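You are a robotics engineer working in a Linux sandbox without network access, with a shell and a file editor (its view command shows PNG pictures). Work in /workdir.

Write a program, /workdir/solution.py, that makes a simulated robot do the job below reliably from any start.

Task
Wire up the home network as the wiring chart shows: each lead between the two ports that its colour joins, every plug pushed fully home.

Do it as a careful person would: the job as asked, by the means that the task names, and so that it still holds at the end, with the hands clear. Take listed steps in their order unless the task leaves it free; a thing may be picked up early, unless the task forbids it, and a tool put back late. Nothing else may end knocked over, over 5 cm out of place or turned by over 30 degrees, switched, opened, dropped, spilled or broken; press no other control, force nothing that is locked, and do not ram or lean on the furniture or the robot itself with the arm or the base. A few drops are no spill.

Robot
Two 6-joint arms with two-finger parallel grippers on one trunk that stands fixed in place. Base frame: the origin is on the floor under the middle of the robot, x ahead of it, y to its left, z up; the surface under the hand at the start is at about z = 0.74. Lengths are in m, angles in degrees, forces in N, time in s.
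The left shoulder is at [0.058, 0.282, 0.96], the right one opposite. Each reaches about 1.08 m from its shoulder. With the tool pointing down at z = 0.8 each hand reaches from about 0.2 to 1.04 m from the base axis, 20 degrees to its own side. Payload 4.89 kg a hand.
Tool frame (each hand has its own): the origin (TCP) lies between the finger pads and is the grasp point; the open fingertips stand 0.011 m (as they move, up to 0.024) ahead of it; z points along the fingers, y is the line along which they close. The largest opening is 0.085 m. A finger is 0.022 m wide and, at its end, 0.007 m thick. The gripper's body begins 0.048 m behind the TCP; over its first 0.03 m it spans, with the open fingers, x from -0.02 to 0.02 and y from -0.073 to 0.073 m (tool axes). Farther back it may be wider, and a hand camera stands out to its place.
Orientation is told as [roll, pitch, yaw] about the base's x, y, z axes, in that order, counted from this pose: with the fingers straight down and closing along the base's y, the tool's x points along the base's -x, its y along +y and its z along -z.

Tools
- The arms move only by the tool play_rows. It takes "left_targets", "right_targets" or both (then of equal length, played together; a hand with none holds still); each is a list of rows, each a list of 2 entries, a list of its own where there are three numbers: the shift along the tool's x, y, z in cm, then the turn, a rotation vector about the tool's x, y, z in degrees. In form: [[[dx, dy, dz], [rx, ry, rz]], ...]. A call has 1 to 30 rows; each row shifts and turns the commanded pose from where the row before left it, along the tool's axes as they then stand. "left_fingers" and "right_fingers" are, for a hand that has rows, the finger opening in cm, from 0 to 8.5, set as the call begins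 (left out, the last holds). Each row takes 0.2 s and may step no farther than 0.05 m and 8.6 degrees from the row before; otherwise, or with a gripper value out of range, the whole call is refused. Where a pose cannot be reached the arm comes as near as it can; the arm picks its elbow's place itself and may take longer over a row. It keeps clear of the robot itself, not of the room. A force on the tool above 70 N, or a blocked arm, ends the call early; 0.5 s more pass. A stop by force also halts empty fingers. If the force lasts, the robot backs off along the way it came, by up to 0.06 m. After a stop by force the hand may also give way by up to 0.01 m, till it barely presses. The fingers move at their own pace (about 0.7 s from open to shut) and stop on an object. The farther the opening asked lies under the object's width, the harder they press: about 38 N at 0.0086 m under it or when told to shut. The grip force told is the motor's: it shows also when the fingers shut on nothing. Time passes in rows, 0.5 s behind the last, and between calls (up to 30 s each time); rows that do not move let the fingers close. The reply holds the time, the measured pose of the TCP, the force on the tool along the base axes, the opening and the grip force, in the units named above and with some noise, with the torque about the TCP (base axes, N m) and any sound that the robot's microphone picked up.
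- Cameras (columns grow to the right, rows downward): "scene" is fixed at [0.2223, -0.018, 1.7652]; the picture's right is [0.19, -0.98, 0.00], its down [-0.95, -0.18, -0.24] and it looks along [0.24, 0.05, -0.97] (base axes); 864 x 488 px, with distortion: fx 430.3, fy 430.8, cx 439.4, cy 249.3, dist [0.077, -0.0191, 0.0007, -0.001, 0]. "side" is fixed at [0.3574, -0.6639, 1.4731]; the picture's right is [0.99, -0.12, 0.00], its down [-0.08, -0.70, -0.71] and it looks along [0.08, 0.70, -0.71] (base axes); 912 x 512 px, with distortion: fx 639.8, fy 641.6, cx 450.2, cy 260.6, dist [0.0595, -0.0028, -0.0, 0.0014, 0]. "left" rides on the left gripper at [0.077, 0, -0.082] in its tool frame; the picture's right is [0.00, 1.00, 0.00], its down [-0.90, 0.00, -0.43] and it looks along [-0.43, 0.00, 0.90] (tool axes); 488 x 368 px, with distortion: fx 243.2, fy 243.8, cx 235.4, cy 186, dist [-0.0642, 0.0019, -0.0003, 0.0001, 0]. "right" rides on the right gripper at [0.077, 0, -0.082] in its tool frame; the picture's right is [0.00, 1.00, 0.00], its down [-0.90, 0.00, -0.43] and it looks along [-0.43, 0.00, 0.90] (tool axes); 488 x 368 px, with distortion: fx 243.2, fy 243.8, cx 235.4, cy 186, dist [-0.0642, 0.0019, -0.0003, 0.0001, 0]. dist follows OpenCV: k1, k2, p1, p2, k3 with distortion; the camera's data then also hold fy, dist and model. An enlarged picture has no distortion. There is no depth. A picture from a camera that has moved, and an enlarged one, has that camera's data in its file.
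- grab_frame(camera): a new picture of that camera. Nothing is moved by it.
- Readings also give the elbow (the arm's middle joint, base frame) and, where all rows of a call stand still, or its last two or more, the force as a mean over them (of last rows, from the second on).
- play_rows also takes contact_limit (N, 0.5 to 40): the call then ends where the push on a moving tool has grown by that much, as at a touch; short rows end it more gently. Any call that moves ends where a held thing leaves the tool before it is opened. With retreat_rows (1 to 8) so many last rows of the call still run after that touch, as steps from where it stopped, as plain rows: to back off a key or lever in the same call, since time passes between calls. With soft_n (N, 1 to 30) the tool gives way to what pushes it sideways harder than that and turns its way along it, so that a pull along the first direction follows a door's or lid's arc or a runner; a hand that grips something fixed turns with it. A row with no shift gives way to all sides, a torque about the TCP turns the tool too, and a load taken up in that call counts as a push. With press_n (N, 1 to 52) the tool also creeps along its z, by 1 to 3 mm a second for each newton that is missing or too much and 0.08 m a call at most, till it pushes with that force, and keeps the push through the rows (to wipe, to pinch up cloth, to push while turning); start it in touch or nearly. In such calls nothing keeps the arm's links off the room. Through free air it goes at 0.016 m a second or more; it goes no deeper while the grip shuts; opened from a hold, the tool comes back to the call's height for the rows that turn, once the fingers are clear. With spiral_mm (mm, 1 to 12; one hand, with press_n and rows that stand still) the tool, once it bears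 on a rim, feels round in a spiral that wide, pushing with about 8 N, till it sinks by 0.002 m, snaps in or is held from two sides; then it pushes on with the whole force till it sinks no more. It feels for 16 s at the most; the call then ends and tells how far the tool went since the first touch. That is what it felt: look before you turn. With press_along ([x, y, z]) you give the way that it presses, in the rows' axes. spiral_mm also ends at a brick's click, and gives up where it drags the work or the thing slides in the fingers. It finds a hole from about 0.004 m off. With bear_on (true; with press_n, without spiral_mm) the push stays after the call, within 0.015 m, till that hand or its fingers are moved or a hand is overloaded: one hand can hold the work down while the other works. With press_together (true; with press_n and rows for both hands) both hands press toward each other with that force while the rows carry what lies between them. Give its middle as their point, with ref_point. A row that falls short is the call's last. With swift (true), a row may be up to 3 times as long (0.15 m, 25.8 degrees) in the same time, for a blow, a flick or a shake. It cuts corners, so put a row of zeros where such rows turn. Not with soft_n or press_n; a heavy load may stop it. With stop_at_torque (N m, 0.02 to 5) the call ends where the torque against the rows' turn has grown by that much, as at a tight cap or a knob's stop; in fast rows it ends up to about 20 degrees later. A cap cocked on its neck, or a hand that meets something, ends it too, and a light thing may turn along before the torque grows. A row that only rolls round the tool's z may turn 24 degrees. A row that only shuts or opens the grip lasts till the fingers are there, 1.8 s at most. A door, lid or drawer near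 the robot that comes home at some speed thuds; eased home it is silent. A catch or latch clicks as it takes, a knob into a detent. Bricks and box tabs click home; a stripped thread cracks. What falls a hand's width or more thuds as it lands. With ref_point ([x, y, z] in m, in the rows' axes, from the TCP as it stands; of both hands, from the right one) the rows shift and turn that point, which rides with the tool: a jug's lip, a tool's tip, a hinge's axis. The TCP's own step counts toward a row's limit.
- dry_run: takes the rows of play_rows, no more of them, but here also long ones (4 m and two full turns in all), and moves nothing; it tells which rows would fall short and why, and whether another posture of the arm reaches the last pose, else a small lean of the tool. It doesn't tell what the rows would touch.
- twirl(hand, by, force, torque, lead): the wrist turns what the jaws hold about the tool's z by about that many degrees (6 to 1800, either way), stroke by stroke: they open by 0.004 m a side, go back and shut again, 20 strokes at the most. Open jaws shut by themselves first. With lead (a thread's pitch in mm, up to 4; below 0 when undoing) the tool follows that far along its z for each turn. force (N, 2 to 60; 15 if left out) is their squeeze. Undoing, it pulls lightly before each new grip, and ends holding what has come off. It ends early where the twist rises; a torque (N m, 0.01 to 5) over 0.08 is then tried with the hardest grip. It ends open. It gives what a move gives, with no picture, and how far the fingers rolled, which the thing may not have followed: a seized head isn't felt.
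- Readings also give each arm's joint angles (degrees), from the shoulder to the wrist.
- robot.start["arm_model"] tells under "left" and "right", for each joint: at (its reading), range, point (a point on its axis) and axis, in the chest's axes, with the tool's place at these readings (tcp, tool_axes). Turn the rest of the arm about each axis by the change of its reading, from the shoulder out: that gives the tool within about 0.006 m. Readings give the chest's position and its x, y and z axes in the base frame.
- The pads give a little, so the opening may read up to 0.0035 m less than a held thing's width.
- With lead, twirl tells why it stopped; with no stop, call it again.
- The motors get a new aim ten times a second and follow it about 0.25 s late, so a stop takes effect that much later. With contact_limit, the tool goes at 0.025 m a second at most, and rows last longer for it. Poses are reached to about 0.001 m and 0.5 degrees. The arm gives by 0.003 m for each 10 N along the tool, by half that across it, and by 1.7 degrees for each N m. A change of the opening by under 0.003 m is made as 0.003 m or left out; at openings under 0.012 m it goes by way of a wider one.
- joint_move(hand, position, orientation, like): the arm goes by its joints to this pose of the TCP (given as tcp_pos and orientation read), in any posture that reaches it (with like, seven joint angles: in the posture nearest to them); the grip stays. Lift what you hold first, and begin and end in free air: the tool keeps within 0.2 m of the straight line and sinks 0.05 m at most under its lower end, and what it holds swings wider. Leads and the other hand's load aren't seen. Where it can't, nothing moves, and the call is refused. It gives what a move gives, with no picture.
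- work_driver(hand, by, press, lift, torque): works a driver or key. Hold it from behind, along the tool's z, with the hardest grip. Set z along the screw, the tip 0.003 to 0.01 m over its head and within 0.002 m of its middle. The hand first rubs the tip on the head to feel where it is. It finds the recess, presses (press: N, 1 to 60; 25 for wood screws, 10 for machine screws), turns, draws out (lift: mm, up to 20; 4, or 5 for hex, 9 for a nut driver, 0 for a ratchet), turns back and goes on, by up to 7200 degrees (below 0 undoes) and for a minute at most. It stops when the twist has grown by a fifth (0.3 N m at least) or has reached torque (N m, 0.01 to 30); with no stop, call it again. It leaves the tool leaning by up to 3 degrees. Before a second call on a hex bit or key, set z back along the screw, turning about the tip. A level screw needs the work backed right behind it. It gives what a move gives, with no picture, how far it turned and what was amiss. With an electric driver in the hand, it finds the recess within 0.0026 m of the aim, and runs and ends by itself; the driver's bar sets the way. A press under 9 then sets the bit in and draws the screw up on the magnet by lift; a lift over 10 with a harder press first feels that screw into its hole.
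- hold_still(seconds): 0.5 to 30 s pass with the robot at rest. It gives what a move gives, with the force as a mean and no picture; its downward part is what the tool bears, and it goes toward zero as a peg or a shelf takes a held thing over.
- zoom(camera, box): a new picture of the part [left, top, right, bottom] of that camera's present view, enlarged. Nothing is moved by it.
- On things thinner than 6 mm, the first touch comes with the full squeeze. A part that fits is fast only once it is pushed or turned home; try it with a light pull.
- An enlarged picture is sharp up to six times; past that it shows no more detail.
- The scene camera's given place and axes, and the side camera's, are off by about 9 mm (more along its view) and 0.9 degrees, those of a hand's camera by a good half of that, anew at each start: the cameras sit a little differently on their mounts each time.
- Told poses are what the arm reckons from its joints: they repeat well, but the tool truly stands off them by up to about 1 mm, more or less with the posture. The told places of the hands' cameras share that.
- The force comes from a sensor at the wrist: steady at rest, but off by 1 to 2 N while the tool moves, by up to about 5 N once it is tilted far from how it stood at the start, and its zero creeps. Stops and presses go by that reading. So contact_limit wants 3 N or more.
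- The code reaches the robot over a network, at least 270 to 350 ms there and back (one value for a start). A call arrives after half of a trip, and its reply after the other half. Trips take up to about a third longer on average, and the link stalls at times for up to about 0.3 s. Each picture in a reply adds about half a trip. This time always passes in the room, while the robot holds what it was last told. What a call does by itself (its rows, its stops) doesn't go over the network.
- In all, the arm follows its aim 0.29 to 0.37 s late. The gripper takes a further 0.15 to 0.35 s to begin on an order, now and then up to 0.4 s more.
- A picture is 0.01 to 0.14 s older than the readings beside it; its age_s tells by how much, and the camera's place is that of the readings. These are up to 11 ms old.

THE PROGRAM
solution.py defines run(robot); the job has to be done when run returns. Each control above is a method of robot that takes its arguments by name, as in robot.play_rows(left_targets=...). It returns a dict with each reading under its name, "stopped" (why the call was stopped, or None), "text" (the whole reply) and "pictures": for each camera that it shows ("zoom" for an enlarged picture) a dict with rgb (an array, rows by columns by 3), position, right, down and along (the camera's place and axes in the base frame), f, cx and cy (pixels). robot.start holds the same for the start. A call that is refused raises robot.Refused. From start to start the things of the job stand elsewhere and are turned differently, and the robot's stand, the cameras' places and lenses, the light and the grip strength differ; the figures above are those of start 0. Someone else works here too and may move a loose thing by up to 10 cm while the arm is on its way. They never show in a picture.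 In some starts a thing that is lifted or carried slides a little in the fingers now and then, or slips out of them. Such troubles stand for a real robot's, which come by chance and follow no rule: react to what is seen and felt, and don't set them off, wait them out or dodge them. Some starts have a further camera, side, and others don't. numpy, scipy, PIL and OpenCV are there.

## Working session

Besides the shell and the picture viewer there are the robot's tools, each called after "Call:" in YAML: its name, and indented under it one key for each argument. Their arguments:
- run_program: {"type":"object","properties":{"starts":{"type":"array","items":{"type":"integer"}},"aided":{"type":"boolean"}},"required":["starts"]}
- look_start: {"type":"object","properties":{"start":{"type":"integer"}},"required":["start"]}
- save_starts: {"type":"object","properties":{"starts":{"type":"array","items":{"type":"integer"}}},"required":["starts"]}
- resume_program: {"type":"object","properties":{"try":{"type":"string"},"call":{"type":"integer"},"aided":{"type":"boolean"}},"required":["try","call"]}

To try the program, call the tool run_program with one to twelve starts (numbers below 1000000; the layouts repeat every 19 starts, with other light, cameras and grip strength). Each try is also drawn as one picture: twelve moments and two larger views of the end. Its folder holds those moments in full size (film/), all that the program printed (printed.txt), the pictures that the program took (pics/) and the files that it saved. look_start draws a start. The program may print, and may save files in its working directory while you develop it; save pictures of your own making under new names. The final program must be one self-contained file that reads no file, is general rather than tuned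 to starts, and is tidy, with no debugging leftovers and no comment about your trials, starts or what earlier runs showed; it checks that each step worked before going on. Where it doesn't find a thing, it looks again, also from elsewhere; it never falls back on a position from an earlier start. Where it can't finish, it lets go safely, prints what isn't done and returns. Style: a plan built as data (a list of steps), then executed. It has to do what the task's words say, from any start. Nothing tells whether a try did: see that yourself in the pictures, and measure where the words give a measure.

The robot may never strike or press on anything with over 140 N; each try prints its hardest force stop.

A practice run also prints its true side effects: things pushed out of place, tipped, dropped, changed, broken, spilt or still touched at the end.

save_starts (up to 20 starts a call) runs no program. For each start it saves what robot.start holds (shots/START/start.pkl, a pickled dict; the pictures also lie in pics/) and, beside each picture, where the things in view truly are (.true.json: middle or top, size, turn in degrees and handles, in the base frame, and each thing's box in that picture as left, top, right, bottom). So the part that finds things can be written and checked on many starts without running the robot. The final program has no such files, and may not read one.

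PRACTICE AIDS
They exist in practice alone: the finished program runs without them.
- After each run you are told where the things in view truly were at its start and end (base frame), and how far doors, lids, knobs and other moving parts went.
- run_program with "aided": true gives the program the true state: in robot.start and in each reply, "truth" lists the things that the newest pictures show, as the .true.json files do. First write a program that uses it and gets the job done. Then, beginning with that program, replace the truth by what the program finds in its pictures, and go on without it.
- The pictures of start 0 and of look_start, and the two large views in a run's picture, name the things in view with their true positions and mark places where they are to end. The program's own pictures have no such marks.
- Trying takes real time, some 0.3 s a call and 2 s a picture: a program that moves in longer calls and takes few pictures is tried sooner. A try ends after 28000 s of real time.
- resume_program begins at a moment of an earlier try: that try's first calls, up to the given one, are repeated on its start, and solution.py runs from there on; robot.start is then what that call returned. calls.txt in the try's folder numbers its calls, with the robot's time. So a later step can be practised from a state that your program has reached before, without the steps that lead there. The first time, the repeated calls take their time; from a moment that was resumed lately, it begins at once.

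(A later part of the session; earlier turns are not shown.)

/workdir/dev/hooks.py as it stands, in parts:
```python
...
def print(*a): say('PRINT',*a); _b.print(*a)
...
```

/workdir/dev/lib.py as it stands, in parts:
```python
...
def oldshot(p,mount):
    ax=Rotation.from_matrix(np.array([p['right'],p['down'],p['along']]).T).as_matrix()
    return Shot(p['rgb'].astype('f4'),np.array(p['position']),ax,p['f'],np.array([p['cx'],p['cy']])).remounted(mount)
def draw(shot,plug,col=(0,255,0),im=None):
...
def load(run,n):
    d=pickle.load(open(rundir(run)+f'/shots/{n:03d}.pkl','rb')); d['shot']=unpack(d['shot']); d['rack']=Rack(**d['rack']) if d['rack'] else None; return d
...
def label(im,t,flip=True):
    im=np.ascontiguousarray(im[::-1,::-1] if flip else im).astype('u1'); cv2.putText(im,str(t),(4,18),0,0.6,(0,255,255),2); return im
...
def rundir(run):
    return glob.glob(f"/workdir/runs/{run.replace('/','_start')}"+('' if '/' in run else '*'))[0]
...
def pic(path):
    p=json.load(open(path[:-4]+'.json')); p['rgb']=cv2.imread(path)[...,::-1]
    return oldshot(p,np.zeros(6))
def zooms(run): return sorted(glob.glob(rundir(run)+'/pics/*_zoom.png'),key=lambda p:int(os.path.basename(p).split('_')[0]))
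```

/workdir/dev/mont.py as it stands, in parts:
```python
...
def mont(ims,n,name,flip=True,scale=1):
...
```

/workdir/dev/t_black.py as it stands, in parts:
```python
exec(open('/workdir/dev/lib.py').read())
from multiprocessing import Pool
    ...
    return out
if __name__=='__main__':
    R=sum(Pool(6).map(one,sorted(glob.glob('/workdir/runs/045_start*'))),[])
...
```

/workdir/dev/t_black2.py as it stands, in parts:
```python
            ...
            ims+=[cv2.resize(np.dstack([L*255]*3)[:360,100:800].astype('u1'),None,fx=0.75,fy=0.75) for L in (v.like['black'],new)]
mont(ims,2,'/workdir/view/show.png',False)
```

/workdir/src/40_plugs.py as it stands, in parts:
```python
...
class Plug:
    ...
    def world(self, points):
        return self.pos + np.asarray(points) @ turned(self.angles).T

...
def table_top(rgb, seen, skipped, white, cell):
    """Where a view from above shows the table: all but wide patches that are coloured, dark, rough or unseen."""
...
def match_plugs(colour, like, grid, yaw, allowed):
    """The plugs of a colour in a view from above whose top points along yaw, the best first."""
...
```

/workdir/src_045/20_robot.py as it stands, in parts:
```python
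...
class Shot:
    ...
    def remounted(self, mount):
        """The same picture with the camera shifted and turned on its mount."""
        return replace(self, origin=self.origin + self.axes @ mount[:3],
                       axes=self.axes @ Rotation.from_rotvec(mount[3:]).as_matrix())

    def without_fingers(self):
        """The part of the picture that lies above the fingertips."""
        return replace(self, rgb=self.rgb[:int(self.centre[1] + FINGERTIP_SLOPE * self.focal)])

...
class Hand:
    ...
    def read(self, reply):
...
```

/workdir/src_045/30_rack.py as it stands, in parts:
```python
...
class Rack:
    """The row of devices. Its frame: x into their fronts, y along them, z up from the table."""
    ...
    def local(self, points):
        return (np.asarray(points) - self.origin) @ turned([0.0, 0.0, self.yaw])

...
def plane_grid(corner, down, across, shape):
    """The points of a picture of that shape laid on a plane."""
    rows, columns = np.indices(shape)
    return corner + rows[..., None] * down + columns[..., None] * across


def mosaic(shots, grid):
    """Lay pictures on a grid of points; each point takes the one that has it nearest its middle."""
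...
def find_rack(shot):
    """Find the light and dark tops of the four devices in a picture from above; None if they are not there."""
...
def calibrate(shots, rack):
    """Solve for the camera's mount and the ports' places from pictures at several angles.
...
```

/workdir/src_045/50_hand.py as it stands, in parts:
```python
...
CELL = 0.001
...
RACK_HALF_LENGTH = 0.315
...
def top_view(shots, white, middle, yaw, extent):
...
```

Call:
run_program:
  starts: [115,150,94,104,102,80,81,82,84,86,88,91]

```text
start 115: the program ran to its end; ended at 2218 s after 864 calls; force stops 0; side effects: none; picture: runs/046_start115/film.png
truly, at the start (base frame, m): black lead middle [0.48, 0.158, 0.743]; black plug middle [0.463, 0.298, 0.746], turned 4.0 degrees; black plug middle [0.504, 0.297, 0.746], turned -2.0 degrees; red lead middle [0.312, -0.026, 0.742]; red plug middle [0.339, -0.165, 0.746], turned -161.0 degrees; red plug middle [0.377, -0.151, 0.746], turned -161.0 degrees; white lead middle [0.353, 0.173, 0.742]; white plug middle [0.382, 0.311, 0.745], turned -20.0 degrees; white plug middle [0.419, 0.298, 0.746], turned -20.0 degrees; blue lead middle [0.494, -0.092, 0.742]; blue plug middle [0.49, -0.235, 0.746], turned -173.0 degrees; blue plug middle [0.529, -0.23, 0.746], turned -173.0 degrees; yellow lead middle [0.53, 0.161, 0.744]; yellow plug middle [0.606, 0.284, 0.746], turned -37.0 degrees; yellow plug middle [0.639, 0.251, 0.746], turned -43.0 degrees; folded red t-shirt middle [0.494, 0.511, 0.792], turned -90.0 degrees
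truly, at the end (base frame, m): black lead middle [0.593, 0.065, 0.77]; black plug middle [0.651, -0.031, 0.75], turned 113.0 degrees; black plug middle [0.645, 0.276, 0.786], turned 92.0 degrees; red lead middle [0.516, 0.042, 0.765]; red plug middle [0.645, 0.105, 0.786], turned -90.0 degrees; red plug middle [0.645, -0.015, 0.786], turned -91.0 degrees; white lead middle [0.559, -0.083, 0.774]; white plug middle [0.644, 0.059, 0.786], turned -88.0 degrees; white plug middle [0.645, -0.22, 0.786], turned -90.0 degrees; blue lead middle [0.55, 0.087, 0.763]; blue plug middle [0.646, 0.233, 0.786], turned -90.0 degrees; blue plug middle [0.646, -0.058, 0.786], turned -92.0 degrees; yellow lead middle [0.548, -0.138, 0.774]; yellow plug middle [0.646, -0.101, 0.786], turned -92.0 degrees; yellow plug middle [0.646, -0.262, 0.786], turned 90.0 degrees
connect black, battery 12 V: no loose plug where one seemed to lie
connect black, battery 12 V: no loose plug where one seemed to lie
connect black, battery 12 V: the cable is not where it seemed to lie
connect black, battery 12 V: the cable is not where it seemed to lie
connect black, battery 12 V: the cable is not where it seemed to lie
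connect black, battery 12 V: the plug is not in yet
connect black, battery 12 V: the plug is not in yet
connect black, battery 12 V: the plug is not in yet
connect black, battery 12 V: no loose plug where one seemed to lie
connect black, battery 12 V: no loose plug where one seemed to lie
connect black, battery 12 V: no loose plug where one seemed to lie
connect black, battery 12 V: no loose plug where one seemed to lie
connect black, battery 12 V: no loose plug where one seemed to lie
connect black, battery 12 V: no loose plug where one seemed to lie
connect black, battery 12 V: no loose plug where one seemed to lie
connect black, battery 12 V: no loose plug where one seemed to lie
Not done: the black lead is not home in battery 12 V.

start 150: the program ran to its end; ended at 2700 s after 1050 calls; force stops 0; side effects: none; picture: runs/046_start150/film.png
truly, at the start (base frame, m): black lead middle [0.477, 0.193, 0.744]; black plug middle [0.402, 0.312, 0.746], turned 21.0 degrees; black plug middle [0.44, 0.33, 0.746], turned 26.0 degrees; red lead middle [0.322, -0.035, 0.742]; red plug middle [0.3, -0.174, 0.746], turned 179.0 degrees; red plug middle [0.34, -0.175, 0.746], turned 179.0 degrees; white lead middle [0.252, 0.217, 0.739]; white plug middle [0.299, 0.35, 0.745], turned -28.0 degrees; white plug middle [0.334, 0.332, 0.746], turned -28.0 degrees; blue lead middle [0.561, 0.028, 0.742]; blue plug middle [0.513, -0.107, 0.746], turned 169.0 degrees; blue plug middle [0.552, -0.115, 0.746], turned 169.0 degrees; yellow lead middle [0.5, 0.228, 0.743]; yellow plug middle [0.555, 0.359, 0.746], turned -30.0 degrees; yellow plug middle [0.59, 0.339, 0.746], turned -31.0 degrees; wiring chart middle [0.839, 0.065, 0.948], turned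 -90.0 degrees
truly, at the end (base frame, m): black lead middle [0.491, -0.011, 0.758]; black plug middle [0.425, -0.067, 0.747], turned -5.0 degrees; black plug middle [0.436, -0.054, 0.748], turned -6.0 degrees; red lead middle [0.465, 0.089, 0.765]; red plug middle [0.595, 0.155, 0.786], turned -90.0 degrees; red plug middle [0.595, 0.035, 0.786], turned -90.0 degrees; white lead middle [0.53, -0.046, 0.763]; white plug middle [0.594, 0.109, 0.786], turned -86.0 degrees; white plug middle [0.595, -0.17, 0.786], turned -90.0 degrees; blue lead middle [0.518, 0.116, 0.756]; blue plug middle [0.596, 0.282, 0.786], turned -88.0 degrees; blue plug middle [0.596, -0.008, 0.786], turned -89.0 degrees; yellow lead middle [0.523, -0.062, 0.758]; yellow plug middle [0.596, -0.052, 0.786], turned -89.0 degrees; yellow plug middle [0.596, -0.211, 0.786], turned -92.0 degrees
connect black, modem POWER: no loose plug where one seemed to lie
connect black, modem POWER: no loose plug where one seemed to lie
connect black, modem POWER: no loose plug where one seemed to lie
connect black, modem POWER: the fingers came down on something
connect black, modem POWER: no loose plug where one seemed to lie
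connect black, modem POWER: no loose plug where one seemed to lie
connect black, modem POWER: no loose plug where one seemed to lie
connect black, modem POWER: no loose plug where one seemed to lie
connect black, battery 12 V: no loose plug where one seemed to lie
connect black, battery 12 V: no loose plug where one seemed to lie
connect black, battery 12 V: no loose plug where one seemed to lie
connect black, battery 12 V: no loose plug where one seemed to lie
connect black, battery 12 V: the cable is not where it seemed to lie
connect black, battery 12 V: no loose plug where one seemed to lie
connect black, battery 12 V: no loose plug where one seemed to lie
connect black, battery 12 V: no loose plug where one seemed to lie
connect black, modem POWER: no loose plug where one seemed to lie
connect black, modem POWER: no loose plug where one seemed to lie
connect black, modem POWER: no loose plug where one seemed to lie
connect black, modem POWER: no loose plug where one seemed to lie
connect black, modem POWER: no loose plug where one seemed to lie
connect black, modem POWER: no loose plug where one seemed to lie
connect black, modem POWER: no loose plug where one seemed to lie
connect black, modem POWER: no loose plug where one seemed to lie
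connect black, battery 12 V: no loose plug where one seemed to lie
connect black, battery 12 V: no loose plug where one seemed to lie
connect black, battery 12 V: no loose plug where one seemed to lie
connect black, battery 12 V: no loose plug where one seemed to lie
connect black, battery 12 V: no loose plug where one seemed to lie
connect black, battery 12 V: no loose plug where one seemed to lie
connect black, battery 12 V: no loose plug where one seemed to lie
connect black, battery 12 V: the fingers came down on something
Not done: the black lead is not home in modem POWER.
Not done: the black lead is not home in battery 12 V.

start 94: the program ran to its end; ended at 1731 s after 741 calls; force stops 0; side effects: none; picture: runs/046_start94/film.png
truly, at the start (base frame, m): black lead middle [0.468, 0.174, 0.744]; black plug middle [0.376, 0.282, 0.746], turned 32.0 degrees; black plug middle [0.41, 0.303, 0.746], turned 32.0 degrees; red lead middle [0.234, -0.029, 0.742]; red plug middle [0.259, -0.167, 0.746], turned -162.0 degrees; red plug middle [0.298, -0.156, 0.746], turned -160.0 degrees; white lead middle [0.286, 0.107, 0.742]; white plug middle [0.291, 0.248, 0.745], turned -11.0 degrees; white plug middle [0.33, 0.24, 0.746], turned -11.0 degrees; blue lead middle [0.474, 0.026, 0.742]; blue plug middle [0.442, -0.114, 0.746], turned 175.0 degrees; blue plug middle [0.482, -0.118, 0.746], turned 175.0 degrees; yellow lead middle [0.53, 0.124, 0.745]; yellow plug middle [0.499, 0.252, 0.746], turned 23.0 degrees; yellow plug middle [0.535, 0.269, 0.746], turned 24.0 degrees; folded red t-shirt middle [0.394, 0.561, 0.792], turned -90.0 degrees
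truly, at the end (base frame, m): black lead middle [0.419, 0.26, 0.76]; black plug middle [0.545, 0.2, 0.786], turned -90.0 degrees; black plug middle [0.545, 0.327, 0.786], turned -90.0 degrees; red lead middle [0.416, 0.091, 0.764]; red plug middle [0.545, 0.155, 0.786], turned -90.0 degrees; red plug middle [0.545, 0.035, 0.786], turned -90.0 degrees; white lead middle [0.474, -0.043, 0.764]; white plug middle [0.544, 0.11, 0.786], turned -88.0 degrees; white plug middle [0.545, -0.17, 0.786], turned -90.0 degrees; blue lead middle [0.453, 0.135, 0.765]; blue plug middle [0.546, 0.283, 0.786], turned -90.0 degrees; blue plug middle [0.546, -0.008, 0.786], turned -91.0 degrees; yellow lead middle [0.479, -0.071, 0.774]; yellow plug middle [0.546, -0.051, 0.786], turned -92.0 degrees; yellow plug middle [0.546, -0.212, 0.786], turned -90.0 degrees
connect yellow, router LAN 1: the lead is caught
connect black, modem POWER: the fingers came down on something
connect blue, modem LAN: the fingers came down on something
All five leads are wired as the chart shows.

start 104: the program ran to its end; ended at 2002 s after 812 calls; force stops 0; side effects: none; picture: runs/046_start104/film.png
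truly, at the start (base frame, m): black lead middle [0.499, 0.079, 0.742]; black plug middle [0.418, 0.195, 0.746], turned 27.0 degrees; black plug middle [0.454, 0.213, 0.746], turned 27.0 degrees; red lead middle [0.468, -0.078, 0.743]; red plug middle [0.444, -0.217, 0.746], turned 178.0 degrees; red plug middle [0.484, -0.219, 0.746], turned 179.0 degrees; white lead middle [0.374, -0.009, 0.742]; white plug middle [0.297, 0.11, 0.745], turned 25.0 degrees; white plug middle [0.333, 0.127, 0.746], turned 25.0 degrees; blue lead middle [0.445, -0.161, 0.767]; blue plug middle [0.461, -0.293, 0.746], turned -165.0 degrees; blue plug middle [0.5, -0.283, 0.746], turned -166.0 degrees; yellow lead middle [0.596, 0.089, 0.788]; yellow plug middle [0.531, 0.192, 0.746], turned 23.0 degrees; yellow plug middle [0.568, 0.207, 0.746], turned 23.0 degrees; main board middle [0.523, -0.475, 0.769], turned -90.0 degrees
truly, at the end (base frame, m): black lead middle [0.47, 0.155, 0.76]; black plug middle [0.595, 0.1, 0.786], turned -90.0 degrees; black plug middle [0.595, 0.227, 0.786], turned -90.0 degrees; red lead middle [0.467, 0.0, 0.762]; red plug middle [0.594, 0.055, 0.786], turned -90.0 degrees; red plug middle [0.595, -0.065, 0.786], turned -90.0 degrees; white lead middle [0.533, -0.12, 0.775]; white plug middle [0.594, 0.01, 0.786], turned -89.0 degrees; white plug middle [0.594, -0.269, 0.786], turned -93.0 degrees; blue lead middle [0.536, 0.014, 0.78]; blue plug middle [0.596, 0.183, 0.786], turned 90.0 degrees; blue plug middle [0.596, -0.107, 0.786], turned -92.0 degrees; yellow lead middle [0.589, -0.212, 0.786]; yellow plug middle [0.596, -0.152, 0.786], turned -89.0 degrees; yellow plug middle [0.597, -0.312, 0.786], turned -90.0 degrees
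connect blue, modem LAN: the plug is not in yet
connect blue, modem LAN: the plug is not in yet
connect blue, modem LAN: the plug is not in yet
connect blue, modem LAN: the plug is not in yet
connect blue, modem LAN: the plug is not in yet
connect blue, modem LAN: the plug is not in yet
connect blue, modem LAN: the plug is not in yet
connect blue, modem LAN: the plug is not in yet
All five leads are wired as the chart shows.

start 102: the program ran to its end; ended at 1280 s after 539 calls; force stops 0; side effects: none; picture: runs/046_start102/film.png
truly, at the start (base frame, m): black lead middle [0.417, 0.106, 0.743]; black plug middle [0.434, 0.245, 0.746], turned -10.0 degrees; black plug middle [0.473, 0.236, 0.746], turned -11.0 degrees; red lead middle [0.315, -0.107, 0.742]; red plug middle [0.326, -0.248, 0.746], turned -167.0 degrees; red plug middle [0.365, -0.239, 0.746], turned -167.0 degrees; white lead middle [0.442, 0.073, 0.744]; white plug middle [0.349, 0.186, 0.745], turned 23.0 degrees; white plug middle [0.399, 0.203, 0.746], turned 39.0 degrees; blue lead middle [0.513, -0.153, 0.742]; blue plug middle [0.41, -0.254, 0.746], turned 143.0 degrees; blue plug middle [0.443, -0.277, 0.746], turned 143.0 degrees; yellow lead middle [0.577, 0.053, 0.742]; yellow plug middle [0.542, 0.189, 0.746], turned 5.0 degrees; yellow plug middle [0.582, 0.198, 0.746], turned 5.0 degrees; wiring chart middle [0.841, 0.014, 0.948], turned -90.0 degrees
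truly, at the end (base frame, m): black lead middle [0.544, 0.124, 0.772]; black plug middle [0.595, 0.15, 0.786], turned -89.0 degrees; black plug middle [0.595, 0.277, 0.786], turned 89.0 degrees; red lead middle [0.465, 0.039, 0.769]; red plug middle [0.595, 0.105, 0.786], turned -90.0 degrees; red plug middle [0.595, -0.015, 0.786], turned -90.0 degrees; white lead middle [0.544, -0.059, 0.779]; white plug middle [0.594, 0.059, 0.786], turned -88.0 degrees; white plug middle [0.594, -0.219, 0.786], turned -93.0 degrees; blue lead middle [0.519, 0.053, 0.764]; blue plug middle [0.596, 0.233, 0.786], turned -88.0 degrees; blue plug middle [0.596, -0.058, 0.786], turned -91.0 degrees; yellow lead middle [0.516, -0.151, 0.768]; yellow plug middle [0.596, -0.102, 0.786], turned -90.0 degrees; yellow plug middle [0.596, -0.262, 0.786], turned -90.0 degrees
connect black, modem POWER: the fingers came down on something
connect black, modem POWER: the fingers came down on something
All five leads are wired as the chart shows.

start 80: the program ran to its end; ended at 1049 s after 461 calls; force stops 0; side effects: none; picture: runs/046_start80/film.png
truly, at the start (base frame, m): black lead middle [0.397, 0.149, 0.742]; black plug middle [0.425, 0.288, 0.746], turned -19.0 degrees; black plug middle [0.462, 0.275, 0.746], turned -19.0 degrees; red lead middle [0.374, -0.025, 0.744]; red plug middle [0.338, -0.161, 0.746], turned 174.0 degrees; red plug middle [0.377, -0.166, 0.746], turned 174.0 degrees; white lead middle [0.328, 0.163, 0.742]; white plug middle [0.339, 0.304, 0.745], turned -13.0 degrees; white plug middle [0.378, 0.296, 0.746], turned -13.0 degrees; blue lead middle [0.523, -0.143, 0.742]; blue plug middle [0.431, -0.252, 0.746], turned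 148.0 degrees; blue plug middle [0.464, -0.273, 0.746], turned 148.0 degrees; yellow lead middle [0.538, 0.049, 0.742]; yellow plug middle [0.502, 0.178, 0.746], turned 23.0 degrees; yellow plug middle [0.538, 0.194, 0.746], turned 23.0 degrees; wiring chart middle [0.839, 0.015, 0.948], turned -90.0 degrees
truly, at the end (base frame, m): black lead middle [0.496, 0.162, 0.768]; black plug middle [0.595, 0.15, 0.786], turned -90.0 degrees; black plug middle [0.595, 0.277, 0.786], turned -89.0 degrees; red lead middle [0.466, 0.04, 0.76]; red plug middle [0.595, 0.105, 0.786], turned -90.0 degrees; red plug middle [0.595, -0.015, 0.786], turned -90.0 degrees; white lead middle [0.509, -0.085, 0.776]; white plug middle [0.594, 0.06, 0.786], turned -88.0 degrees; white plug middle [0.594, -0.22, 0.786], turned -90.0 degrees; blue lead middle [0.495, 0.086, 0.761]; blue plug middle [0.596, 0.233, 0.786], turned -90.0 degrees; blue plug middle [0.596, -0.058, 0.786], turned -91.0 degrees; yellow lead middle [0.536, -0.138, 0.769]; yellow plug middle [0.596, -0.262, 0.786], turned 90.0 degrees; yellow plug middle [0.596, -0.102, 0.786], turned -90.0 degrees
All five leads are wired as the chart shows.

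start 81: the program ran to its end; ended at 1077 s after 461 calls; force stops 0; side effects: none; picture: runs/046_start81/film.png
truly, at the start (base frame, m): black lead middle [0.509, 0.088, 0.744]; black plug middle [0.414, 0.193, 0.746], turned 33.0 degrees; black plug middle [0.448, 0.216, 0.746], turned 33.0 degrees; red lead middle [0.233, -0.155, 0.727]; red plug middle [0.288, -0.283, 0.746], turned -148.0 degrees; red plug middle [0.322, -0.261, 0.746], turned -147.0 degrees; white lead middle [0.441, 0.149, 0.743]; white plug middle [0.347, 0.255, 0.745], turned 32.0 degrees; white plug middle [0.381, 0.276, 0.746], turned 32.0 degrees; blue lead middle [0.457, -0.044, 0.742]; blue plug middle [0.406, -0.179, 0.746], turned 167.0 degrees; blue plug middle [0.446, -0.186, 0.746], turned 167.0 degrees; yellow lead middle [0.562, 0.045, 0.744]; yellow plug middle [0.509, 0.175, 0.746], turned 17.0 degrees; yellow plug middle [0.548, 0.187, 0.746], turned 17.0 degrees; wiring chart middle [0.843, 0.016, 0.948], turned -91.0 degrees
truly, at the end (base frame, m): black lead middle [0.521, 0.152, 0.76]; black plug middle [0.595, 0.15, 0.786], turned -90.0 degrees; black plug middle [0.595, 0.277, 0.786], turned -89.0 degrees; red lead middle [0.465, 0.041, 0.766]; red plug middle [0.595, 0.105, 0.786], turned -90.0 degrees; red plug middle [0.595, -0.015, 0.786], turned -90.0 degrees; white lead middle [0.525, -0.046, 0.778]; white plug middle [0.594, 0.06, 0.786], turned -91.0 degrees; white plug middle [0.595, -0.22, 0.786], turned -91.0 degrees; blue lead middle [0.525, 0.063, 0.77]; blue plug middle [0.596, 0.233, 0.786], turned -89.0 degrees; blue plug middle [0.596, -0.058, 0.786], turned -91.0 degrees; yellow lead middle [0.522, -0.188,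 0.763]; yellow plug middle [0.596, -0.102, 0.786], turned -89.0 degrees; yellow plug middle [0.596, -0.262, 0.786], turned -90.0 degrees
All five leads are wired as the chart shows.

start 82: the program ran to its end; ended at 1297 s after 535 calls; force stops 0; side effects: none; picture: runs/046_start82/film.png
truly, at the start (base frame, m): black lead middle [0.453, 0.135, 0.742]; black plug middle [0.448, 0.276, 0.746], turned -6.0 degrees; black plug middle [0.487, 0.272, 0.746], turned -6.0 degrees; red lead middle [0.318, -0.142, 0.742]; red plug middle [0.361, -0.276, 0.746], turned -154.0 degrees; red plug middle [0.397, -0.259, 0.746], turned -154.0 degrees; white lead middle [0.348, 0.108, 0.742]; white plug middle [0.339, 0.248, 0.745], turned -5.0 degrees; white plug middle [0.379, 0.246, 0.746], turned -5.0 degrees; blue lead middle [0.552, -0.003, 0.742]; blue plug middle [0.533, -0.146, 0.746], turned 179.0 degrees; blue plug middle [0.573, -0.143, 0.746], turned -180.0 degrees; yellow lead middle [0.58, 0.173, 0.743]; yellow plug middle [0.556, 0.313, 0.746], turned 1.0 degrees; yellow plug middle [0.596, 0.316, 0.746], turned 3.0 degrees; folded red t-shirt middle [0.494, 0.511, 0.792], turned -90.0 degrees
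truly, at the end (base frame, m): black lead middle [0.517, 0.215, 0.762]; black plug middle [0.645, 0.15, 0.786], turned -90.0 degrees; black plug middle [0.645, 0.277, 0.786], turned -90.0 degrees; red lead middle [0.516, 0.042, 0.764]; red plug middle [0.645, 0.105, 0.786], turned -90.0 degrees; red plug middle [0.645, -0.015, 0.786], turned -90.0 degrees; white lead middle [0.569, -0.086, 0.772]; white plug middle [0.644, 0.06, 0.786], turned -89.0 degrees; white plug middle [0.645, -0.22, 0.786], turned -90.0 degrees; blue lead middle [0.572, 0.116, 0.761]; blue plug middle [0.646, -0.058, 0.786], turned -90.0 degrees; blue plug middle [0.646, 0.233, 0.786], turned -90.0 degrees; yellow lead middle [0.54, -0.155, 0.764]; yellow plug middle [0.646, -0.102, 0.786], turned -90.0 degrees; yellow plug middle [0.646, -0.262, 0.786], turned -90.0 degrees
All five leads are wired as the chart shows.

start 84: the program ran to its end; ended at 1127 s after 488 calls; force stops 0; side effects: none; picture: runs/046_start84/film.png
truly, at the start (base frame, m): black lead middle [0.521, 0.223, 0.743]; black plug middle [0.477, 0.358, 0.746], turned 10.0 degrees; black plug middle [0.517, 0.365, 0.746], turned 10.0 degrees; red lead middle [0.475, 0.051, 0.743]; red plug middle [0.413, -0.076, 0.746], turned 162.0 degrees; red plug middle [0.452, -0.088, 0.746], turned 163.0 degrees; white lead middle [0.362, 0.211, 0.742]; white plug middle [0.396, 0.348, 0.745], turned -22.0 degrees; white plug middle [0.433, 0.334, 0.746], turned -22.0 degrees; blue lead middle [0.607, 0.067, 0.742]; blue plug middle [0.543, -0.055, 0.746], turned 152.0 degrees; blue plug middle [0.578, -0.075, 0.746], turned 152.0 degrees; yellow lead middle [0.621, 0.24, 0.744]; yellow plug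 middle [0.582, 0.372, 0.746], turned 18.0 degrees; yellow plug middle [0.62, 0.384, 0.746], turned 18.0 degrees; wiring chart middle [0.889, 0.115, 0.948], turned -90.0 degrees
truly, at the end (base frame, m): black lead middle [0.528, 0.286, 0.761]; black plug middle [0.645, 0.25, 0.786], turned -90.0 degrees; black plug middle [0.645, 0.377, 0.786], turned -89.0 degrees; red lead middle [0.524, 0.169, 0.764]; red plug middle [0.645, 0.205, 0.786], turned -90.0 degrees; red plug middle [0.645, 0.085, 0.786], turned -91.0 degrees; white lead middle [0.562, 0.014, 0.78]; white plug middle [0.644, 0.16, 0.786], turned -89.0 degrees; white plug middle [0.645, -0.12, 0.786], turned -90.0 degrees; blue lead middle [0.554, 0.192, 0.764]; blue plug middle [0.646, 0.333, 0.786], turned -90.0 degrees; blue plug middle [0.646, 0.042, 0.786], turned -90.0 degrees; yellow lead middle [0.572, -0.013, 0.777]; yellow plug middle [0.646, -0.002, 0.786], turned -89.0 degrees; yellow plug middle [0.646, -0.162, 0.786], turned -91.0 degrees
All five leads are wired as the chart shows.

start 86: the program ran to its end; ended at 1422 s after 592 calls; force stops 0; side effects: none; picture: runs/046_start86/film.png
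truly, at the start (base frame, m): black lead middle [0.494, 0.185, 0.744]; black plug middle [0.449, 0.318, 0.746], turned 12.0 degrees; black plug middle [0.487, 0.327, 0.746], turned 10.0 degrees; red lead middle [0.35, -0.012, 0.742]; red plug middle [0.38, -0.15, 0.746], turned -160.0 degrees; red plug middle [0.418, -0.136, 0.746], turned -160.0 degrees; white lead middle [0.431, 0.223, 0.742]; white plug middle [0.345, 0.338, 0.745], turned 31.0 degrees; white plug middle [0.377, 0.351, 0.746], turned 27.0 degrees; blue lead middle [0.608, -0.015, 0.742]; blue plug middle [0.577, -0.16, 0.746], turned 178.0 degrees; blue plug middle [0.617, -0.152, 0.746], turned 169.0 degrees; yellow lead middle [0.603, 0.12, 0.744]; yellow plug middle [0.589, 0.26, 0.746], turned -5.0 degrees; yellow plug middle [0.629, 0.263, 0.746], turned -2.0 degrees; folded red t-shirt middle [0.494, 0.561, 0.792], turned -90.0 degrees
truly, at the end (base frame, m): black lead middle [0.517, 0.266, 0.762]; black plug middle [0.645, 0.2, 0.786], turned -90.0 degrees; black plug middle [0.645, 0.327, 0.786], turned -90.0 degrees; red lead middle [0.515, 0.093, 0.769]; red plug middle [0.645, 0.155, 0.786], turned -90.0 degrees; red plug middle [0.645, 0.035, 0.786], turned -90.0 degrees; white lead middle [0.563, -0.033, 0.773]; white plug middle [0.644, 0.11, 0.786], turned -89.0 degrees; white plug middle [0.645, -0.17, 0.786], turned -91.0 degrees; blue lead middle [0.568, 0.157, 0.77]; blue plug middle [0.646, -0.008, 0.786], turned -91.0 degrees; blue plug middle [0.646, 0.283, 0.786], turned -90.0 degrees; yellow lead middle [0.557, -0.11, 0.766]; yellow plug middle [0.646, -0.052, 0.786], turned -90.0 degrees; yellow plug middle [0.646, -0.212, 0.786], turned -91.0 degrees
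connect blue, router WAN: the cable is not where it seemed to lie
connect blue, router WAN: the fingers came down on something
All five leads are wired as the chart shows.

start 88: the program ran to its end; ended at 1252 s after 520 calls; force stops 0; side effects: none; picture: runs/046_start88/film.png
truly, at the start (base frame, m): black lead middle [0.426, 0.162, 0.743]; black plug middle [0.427, 0.304, 0.746], turned -9.0 degrees; black plug middle [0.466, 0.297, 0.746], turned -11.0 degrees; red lead middle [0.304, -0.022, 0.742]; red plug middle [0.277, -0.16, 0.746], turned 177.0 degrees; red plug middle [0.317, -0.162, 0.746], turned 177.0 degrees; white lead middle [0.268, 0.11, 0.742]; white plug middle [0.323, 0.24, 0.745], turned -31.0 degrees; white plug middle [0.358, 0.22, 0.746], turned -31.0 degrees; blue lead middle [0.478, -0.03, 0.743]; blue plug middle [0.539, -0.159, 0.746], turned -148.0 degrees; blue plug middle [0.572, -0.138, 0.746], turned -145.0 degrees; yellow lead middle [0.56, 0.22, 0.742]; yellow plug middle [0.528, 0.355, 0.746], turned 15.0 degrees; yellow plug middle [0.566, 0.365, 0.746], turned 15.0 degrees; main board middle [0.523, -0.375, 0.769], turned -90.0 degrees
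truly, at the end (base frame, m): black lead middle [0.489, 0.247, 0.769]; black plug middle [0.595, 0.2, 0.786], turned -90.0 degrees; black plug middle [0.595, 0.327, 0.786], turned -89.0 degrees; red lead middle [0.466, 0.091, 0.765]; red plug middle [0.595, 0.155, 0.786], turned -90.0 degrees; red plug middle [0.595, 0.035, 0.786], turned -90.0 degrees; white lead middle [0.511, -0.035, 0.771]; white plug middle [0.594, 0.11, 0.786], turned -88.0 degrees; white plug middle [0.595, -0.17, 0.786], turned -91.0 degrees; blue lead middle [0.511, 0.157, 0.776]; blue plug middle [0.596, 0.283, 0.786], turned -90.0 degrees; blue plug middle [0.596, -0.008, 0.786], turned -91.0 degrees; yellow lead middle [0.503, -0.105, 0.76]; yellow plug middle [0.596, -0.052, 0.786], turned -89.0 degrees; yellow plug middle [0.596, -0.212, 0.786], turned -90.0 degrees
All five leads are wired as the chart shows.

start 91: the program ran to its end; ended at 1535 s after 650 calls; force stops 0; side effects: none; picture: runs/046_start91/film.png
truly, at the start (base frame, m): black lead middle [0.586, 0.134, 0.742]; black plug middle [0.581, 0.275, 0.746], turned -6.0 degrees; black plug middle [0.621, 0.271, 0.746], turned -6.0 degrees; red lead middle [0.369, 0.016, 0.742]; red plug middle [0.384, -0.125, 0.746], turned -166.0 degrees; red plug middle [0.423, -0.114, 0.746], turned -166.0 degrees; white lead middle [0.392, 0.174, 0.744]; white plug middle [0.409, 0.314, 0.745], turned -14.0 degrees; white plug middle [0.447, 0.304, 0.746], turned -13.0 degrees; blue lead middle [0.638, 0.023, 0.742]; blue plug middle [0.617, -0.119, 0.746], turned 180.0 degrees; blue plug middle [0.657, -0.119, 0.746], turned 180.0 degrees; yellow lead middle [0.606, 0.224, 0.744]; yellow plug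 middle [0.573, 0.362, 0.746], turned 2.0 degrees; yellow plug middle [0.613, 0.364, 0.746], turned 2.0 degrees; folded red t-shirt middle [0.544, 0.561, 0.792], turned -90.0 degrees
truly, at the end (base frame, m): black lead middle [0.569, 0.219, 0.766]; black plug middle [0.695, 0.326, 0.786], turned -88.0 degrees; black plug middle [0.694, 0.199, 0.786], turned -86.0 degrees; red lead middle [0.566, 0.092, 0.764]; red plug middle [0.695, 0.155, 0.786], turned -90.0 degrees; red plug middle [0.695, 0.035, 0.786], turned -90.0 degrees; white lead middle [0.643, -0.086, 0.779]; white plug middle [0.694, 0.109, 0.786], turned -88.0 degrees; white plug middle [0.695, -0.17, 0.786], turned 67.0 degrees; blue lead middle [0.608, 0.137, 0.766]; blue plug middle [0.696, 0.283, 0.786], turned -89.0 degrees; blue plug middle [0.696, -0.008, 0.786], turned -90.0 degrees; yellow lead middle [0.584, -0.094, 0.753]; yellow plug middle [0.696, -0.212, 0.786], turned -90.0 degrees; yellow plug middle [0.696, -0.052, 0.786], turned -90.0 degrees
connect white, drive POWER: the fingertips did not meet the plug
connect white, drive POWER: the lead is caught
All five leads are wired as the chart shows.
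```

```bash
cd /workdir && cat > dev/groups.py <<'EOF'
# python dev/groups.py RUN : surveys (first picture number) and the zooms that follow each
exec(open('/workdir/dev/lib.py').read())
def groups(run):
    Z=zooms(run); num=lambda p:int(os.path.basename(p).split('_')[0]); meta=[json.load(open(p[:-4]+'.json')) for p in Z]
    same=lambda i,j:np.allclose(meta[i]['position'],meta[j]['position'],atol=0.002)
    G=[i for i in range(20,len(Z)-3) if all(same(i,i+k) for k in range(4)) and not (i+4<len(Z) and same(i,i+4))]
    return [(num(Z[i]),Z[i:i+4],[num(p) for p in Z[i+4:j] if not same(Z.index(p),j if j<len(Z) else 0)]) for i,j in zip(G,G[1:]+[len(Z)])]
if __name__=='__main__':
    G=groups(sys.argv[1])
    if len(sys.argv)==2: print('; '.join(f"{n}:{','.join(map(str,z))}" for n,_,z in G))
    else:
        ims=[]; cell=float(os.environ.get('CELL',0.0013)); y0,y1=[float(v) for v in os.environ.get('Y','0.36,-0.24').split(',')]
        for n in map(int,sys.argv[2].split(',')):
            S=[pic(p) for p in next(g[1] for g in G if g[0]==n)]; x=S[0].origin[0]+0.27
            g=plane_grid(np.array([x+0.04,y0,0.747]),np.array([-cell,0,0]),np.array([0,-cell,0]),(int(0.33/cell),int((y0-y1)/cell)))
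            ims.append(label(np.clip(mosaic(S,g)[0]*1.3,0,255),n,False))
        mont(ims,int(os.environ.get('C',3)),'/workdir/view/show.png',False)
EOF
python dev/groups.py 046/150; echo; python dev/groups.py 046/115
```

```text
76:82,84; 99:105,107; 121:127,129; 142:147,150; 167:172,174,179,185,200; 203:209,211,215,221,236; 245:250,252; 264:269,271,274; 286:292,294,298,304,318; 322:327,329; 340:345,347,351,357,367,369,371; 374:379,381,384; 395:400,402,407,412,427; 435:440,442; 453:458,460,463; 475:481,483; 487:492,495; 498:503,505,508; 520:525,527; 530:535,537; 547:552,554; 557:563,565; 577:582,584; 587:592,594; 598:603,605; 608:613,615; 618:623,625; 628:634,636; 639:644,646; 649:654; 657:662,664; 668:673,675; 678:683,685; 693:698,700,704,710,723; 726:735,737,741,747,761; 769:774,776,780,786,799; 802:807,809,813,818,832; 835:844,846; 849:854,856; 859:864,866; 870:875,877; 880:885,887; 890:896,898; 909:915,917; 920:925,927; 930:935,937,939; 942:947,949; 952:957,959; 963:973,975; 986:996,998; 1001:1006,1008; 1012:1017,1019; 1022:1032,1034,1037; 1048:1053,1055; 1058:1063,1066; 1069:1074,1076,1079; 1090:1095,1097,1105,1107,1109,1111,1113,1115,1117

82:88,90; 102:108,110,115,122,138; 141:152,154; 167:172,174,179; 194:200,202,206; 224:230,232,234; 246:251,253,258,264,278; 287:296,299,304,309,323; 326:331,334; 337:342,344; 348:353,355; 365:370,372; 382:387,389,392; 395:401,403; 412:417,419; 429:434,436,440; 443:448,450; 460:465,467; 476:481,484,487; 490:495,497; 508:513,515; 525:530,532; 541:546,548; 558:563,565; 575:580,582; 591:596,598,602,608,628; 631:636,638,643,648,662; 670:676,678; 681:686,688,692,698,711; 715:724,726,730,735,749; 757:762,764,768,773,786; 790:795,797,802,807,820,827,829; 833:838,840; 843:848,850; 853:858,860; 863:868,870; 873:878,881; 884:893,895; 898:903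,905; 908:913,915,917,919,921,923,925,927,929
```

```bash
cd /workdir && python dev/groups.py 046/150 76,203,435,487,520,577,693,835,1090 && cp view/show.png view/a.png && C=6 X=0.48 python dev/plain.py 046/150 z 442,460,483,495,505,527,537,554,565,584,594,605,615,625,636,646,664,675
```

```text
(no output)
```

View /workdir/view/a.png

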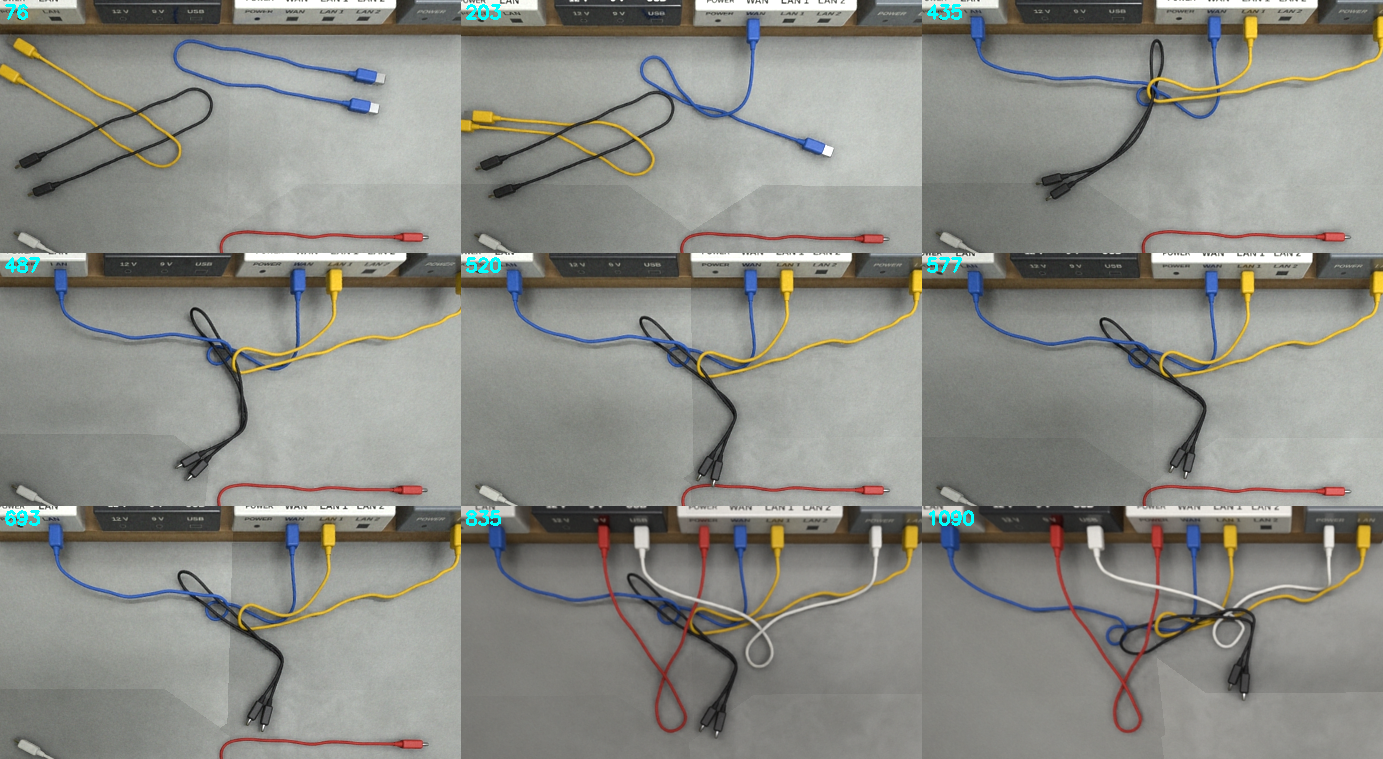

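View /workdir/view/show.png

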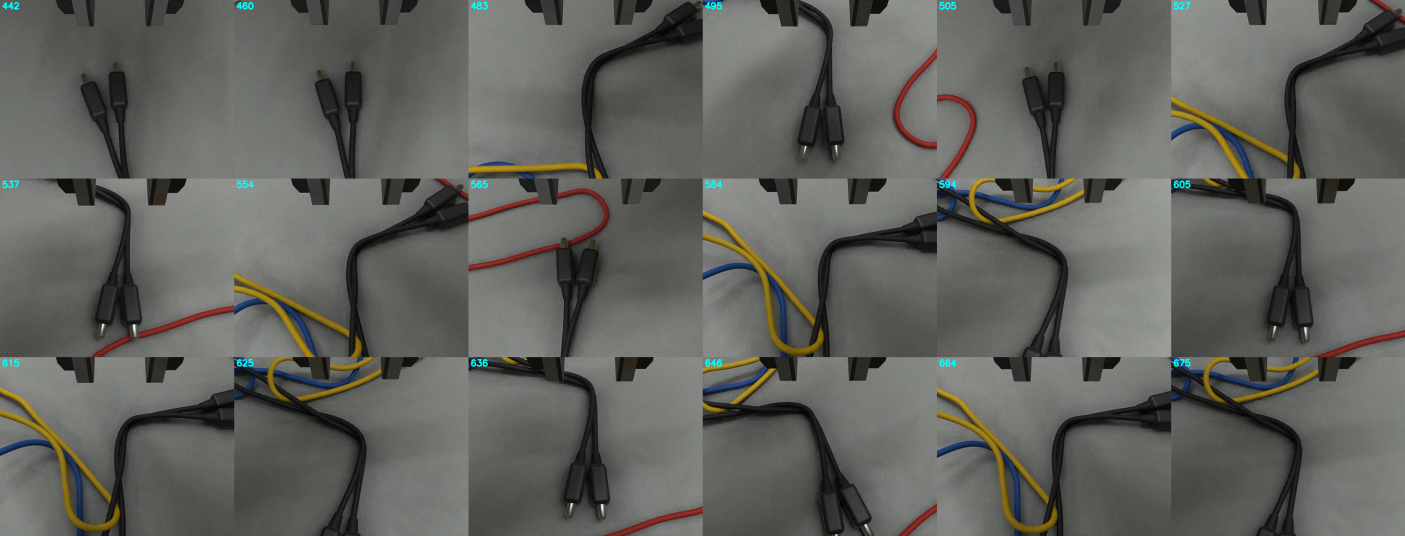

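```bash
cd /workdir && Y=0.3,-0.2 CELL=0.0012 python dev/groups.py 046/115 82,167,287,326,365,412,476,525,591 && cp view/show.png view/a.png && C=6 X=0.48 python dev/plain.py 046/115 z 334,355,372,389,392,403,419,436,440,450,467,487
```

```text
(no output)
```

View /workdir/view/a.png

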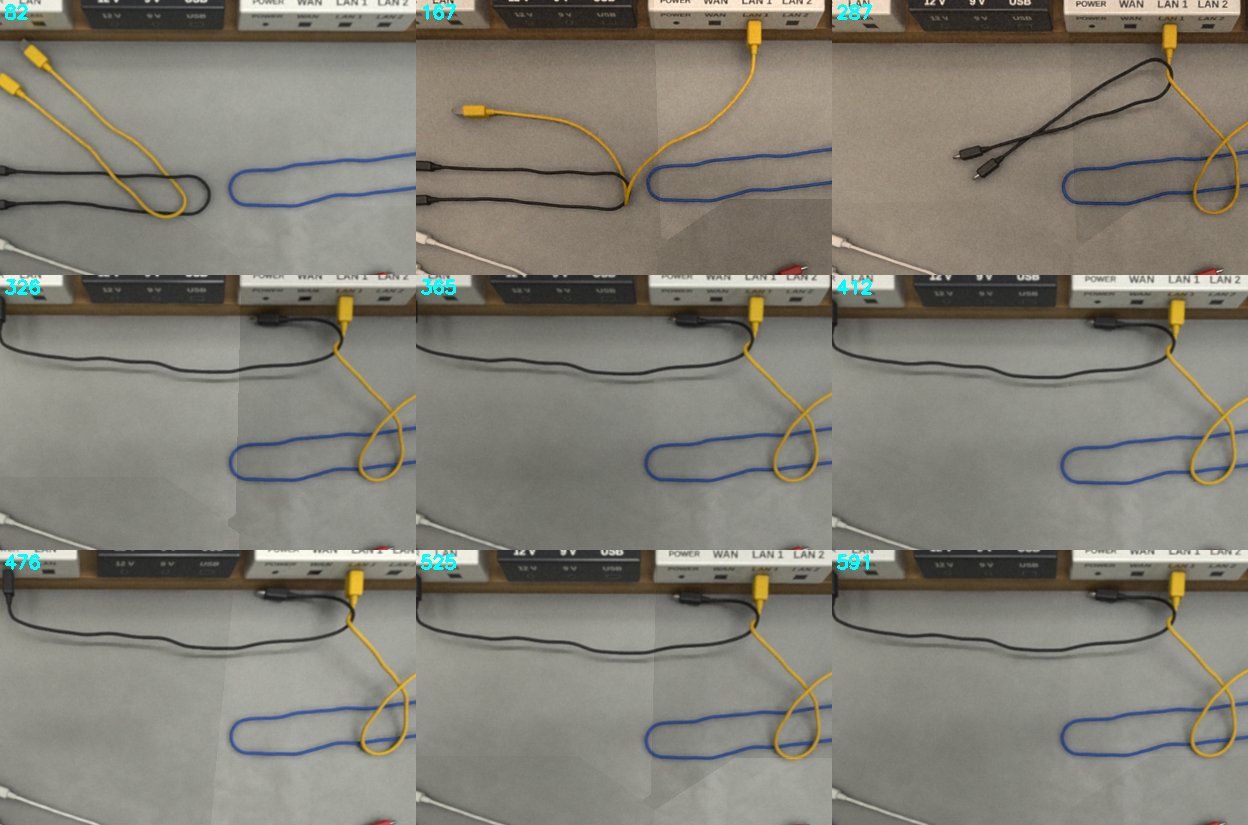

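View /workdir/view/show.png

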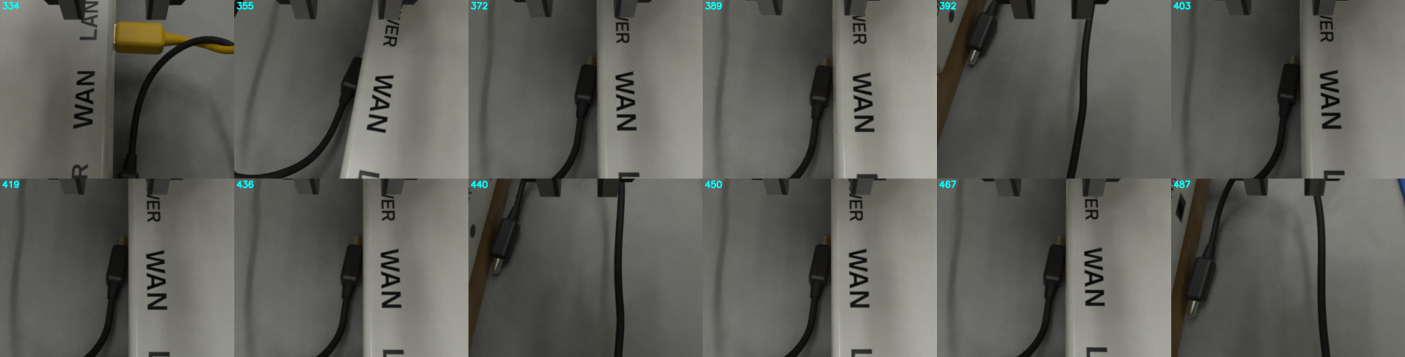

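```bash
cd /workdir && cat > dev/mkcal.py <<'EOF'
exec(open('/workdir/dev/lib.py').read())
for run in sys.argv[1:]:
    Z=zooms(run); racks=[find_rack(pic(p).without_fingers()) for p in Z[:2]]
    rack=Rack((racks[0].origin+racks[1].origin)/2,(racks[0].yaw+racks[1].yaw)/2); cal={}
    for side,k in (('right',2),('left',11)):
        mount,r,n=calibrate([pic(p) for p in Z[k:k+8]],rack); w=np.median(pic(Z[k+8]).rgb.reshape(-1,3),axis=0); w/=w.mean()
        cal[side]=(mount,vars(r),w); rack=r
    pickle.dump(cal,open(rundir(run)+'/cal.pkl','wb')); print(run,r.origin)
EOF
python dev/mkcal.py 046/150 046/115 046/104 046/94 046/102 046/86 046/91
cat > dev/t_twin.py <<'EOF'
exec(open('/workdir/dev/groups.py').read().split("if __name__")[0])
def survey_of(run,files):
    cal=pickle.load(open(rundir(run)+'/cal.pkl','rb')); s=pic(files[0])
    side='left' if s.origin[1]>cal['left'][1]['origin'][1]+0.01 or -0.035<s.origin[1]-cal['left'][1]['origin'][1]<-0.005 else 'right'
    if 0.005<s.origin[1]-cal['left'][1]['origin'][1]<0.03: side='right'
    m,r,w=cal[side]; rack=Rack(**r); shots=[pic(p).remounted(m) for p in files]
    v=top_view(shots,w,rack.world([-0.18,0,0.007]),rack.yaw,(0.44,0.92))
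    x,y,_=np.moveaxis(rack.local(v.grid),-1,0); beside=np.abs(y)>RACK_HALF_LENGTH
    t=table_top(v.rgb,v.seen,~beside&(x>-0.03),w,CELL); t=np.where(beside,t,np.logical_or.accumulate(t[::-1])[::-1]&(x<0.002))
    return v,t,rack
if __name__=='__main__':
  for run,ns in (('046/150',(435,487,520,577,598,693,835,1090)),('046/115',(326,337,365,833))):
    for n,files,_ in groups(run):
        if n in ns:
            v,t,rack=survey_of(run,files); R=match_plugs('black',v.like['black'],v.grid,rack.yaw,t)
            print(run,n,' '.join(f"{p.score:.2f}@{1000*rack.local(p.middle)[0]:.0f},{1000*rack.local(p.middle)[1]:.0f}/{p.angles[2]:.0f}" for p in R))
EOF
python dev/t_twin.py
```

```text
046/150 [0.608  0.0608 0.7405]
046/115 [0.658  0.0098 0.7408]
046/104 [ 0.6076 -0.0397  0.7396]
046/94 [0.5577 0.0597 0.7393]
046/102 [0.6071 0.0078 0.7389]
046/86 [0.657  0.0605 0.7396]
046/91 [0.7079 0.0599 0.7399]
046/150 435 0.86@-208,128/120 0.79@-192,139/100 0.70@-132,27/150 0.67@-144,37/140 0.64@-99,12/-20
046/150 487 0.83@-169,-14/-170 0.68@-182,-13/-180 0.67@-218,30/-50 0.61@-156,-12/-170 0.61@-125,-8/-140
046/150 520 0.69@-159,-46/-140 0.64@-147,-40/-130 0.61@-238,-12/150 0.60@-174,-48/-20 0.60@-215,-31/-20
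046/150 577 0.70@-141,-52/-120 0.65@-160,-59/-10 0.60@-173,-60/-30 0.59@-201,-46/-20 0.58@-225,-27/150
046/150 598 0.77@-142,-51/-120 0.68@-200,-46/-20 0.67@-159,-58/-10 0.66@-176,-57/-30 0.57@12,-425/-70
046/150 693 0.74@-142,-52/-120 0.65@-160,-59/-10 0.63@-202,-46/-20 0.60@-173,-60/-30 0.58@-185,-54/-40
046/150 835 0.67@-141,-52/-120 0.64@-160,-60/-10 0.61@-173,-61/-30 0.60@-225,-27/150 0.59@-202,-46/-20
046/150 1090 0.63@-152,-125/-10 0.63@-10,49/-180 0.58@-101,-133/0 0.58@-175,-120/160 0.55@-139,-131/-40
046/115 326 0.79@-2,-96/-90 0.65@-4,-32/90 0.62@-5,-45/100 0.58@2,281/-10 0.53@0,-83/-80
046/115 337 0.81@-2,-100/-90 0.64@2,276/-0 0.62@-3,-23/100 0.60@-5,-113/-100 0.59@-11,277/170
046/115 365 0.70@-7,-39/90 0.62@2,286/-10 0.60@-3,-81/-80 0.56@-3,-26/100 0.52@-11,-100/-100
046/115 833 0.61@2,283/-0 0.55@-84,58/90 0.52@-71,108/-100 0.52@-83,2/-90 0.51@-32,277/-160
```

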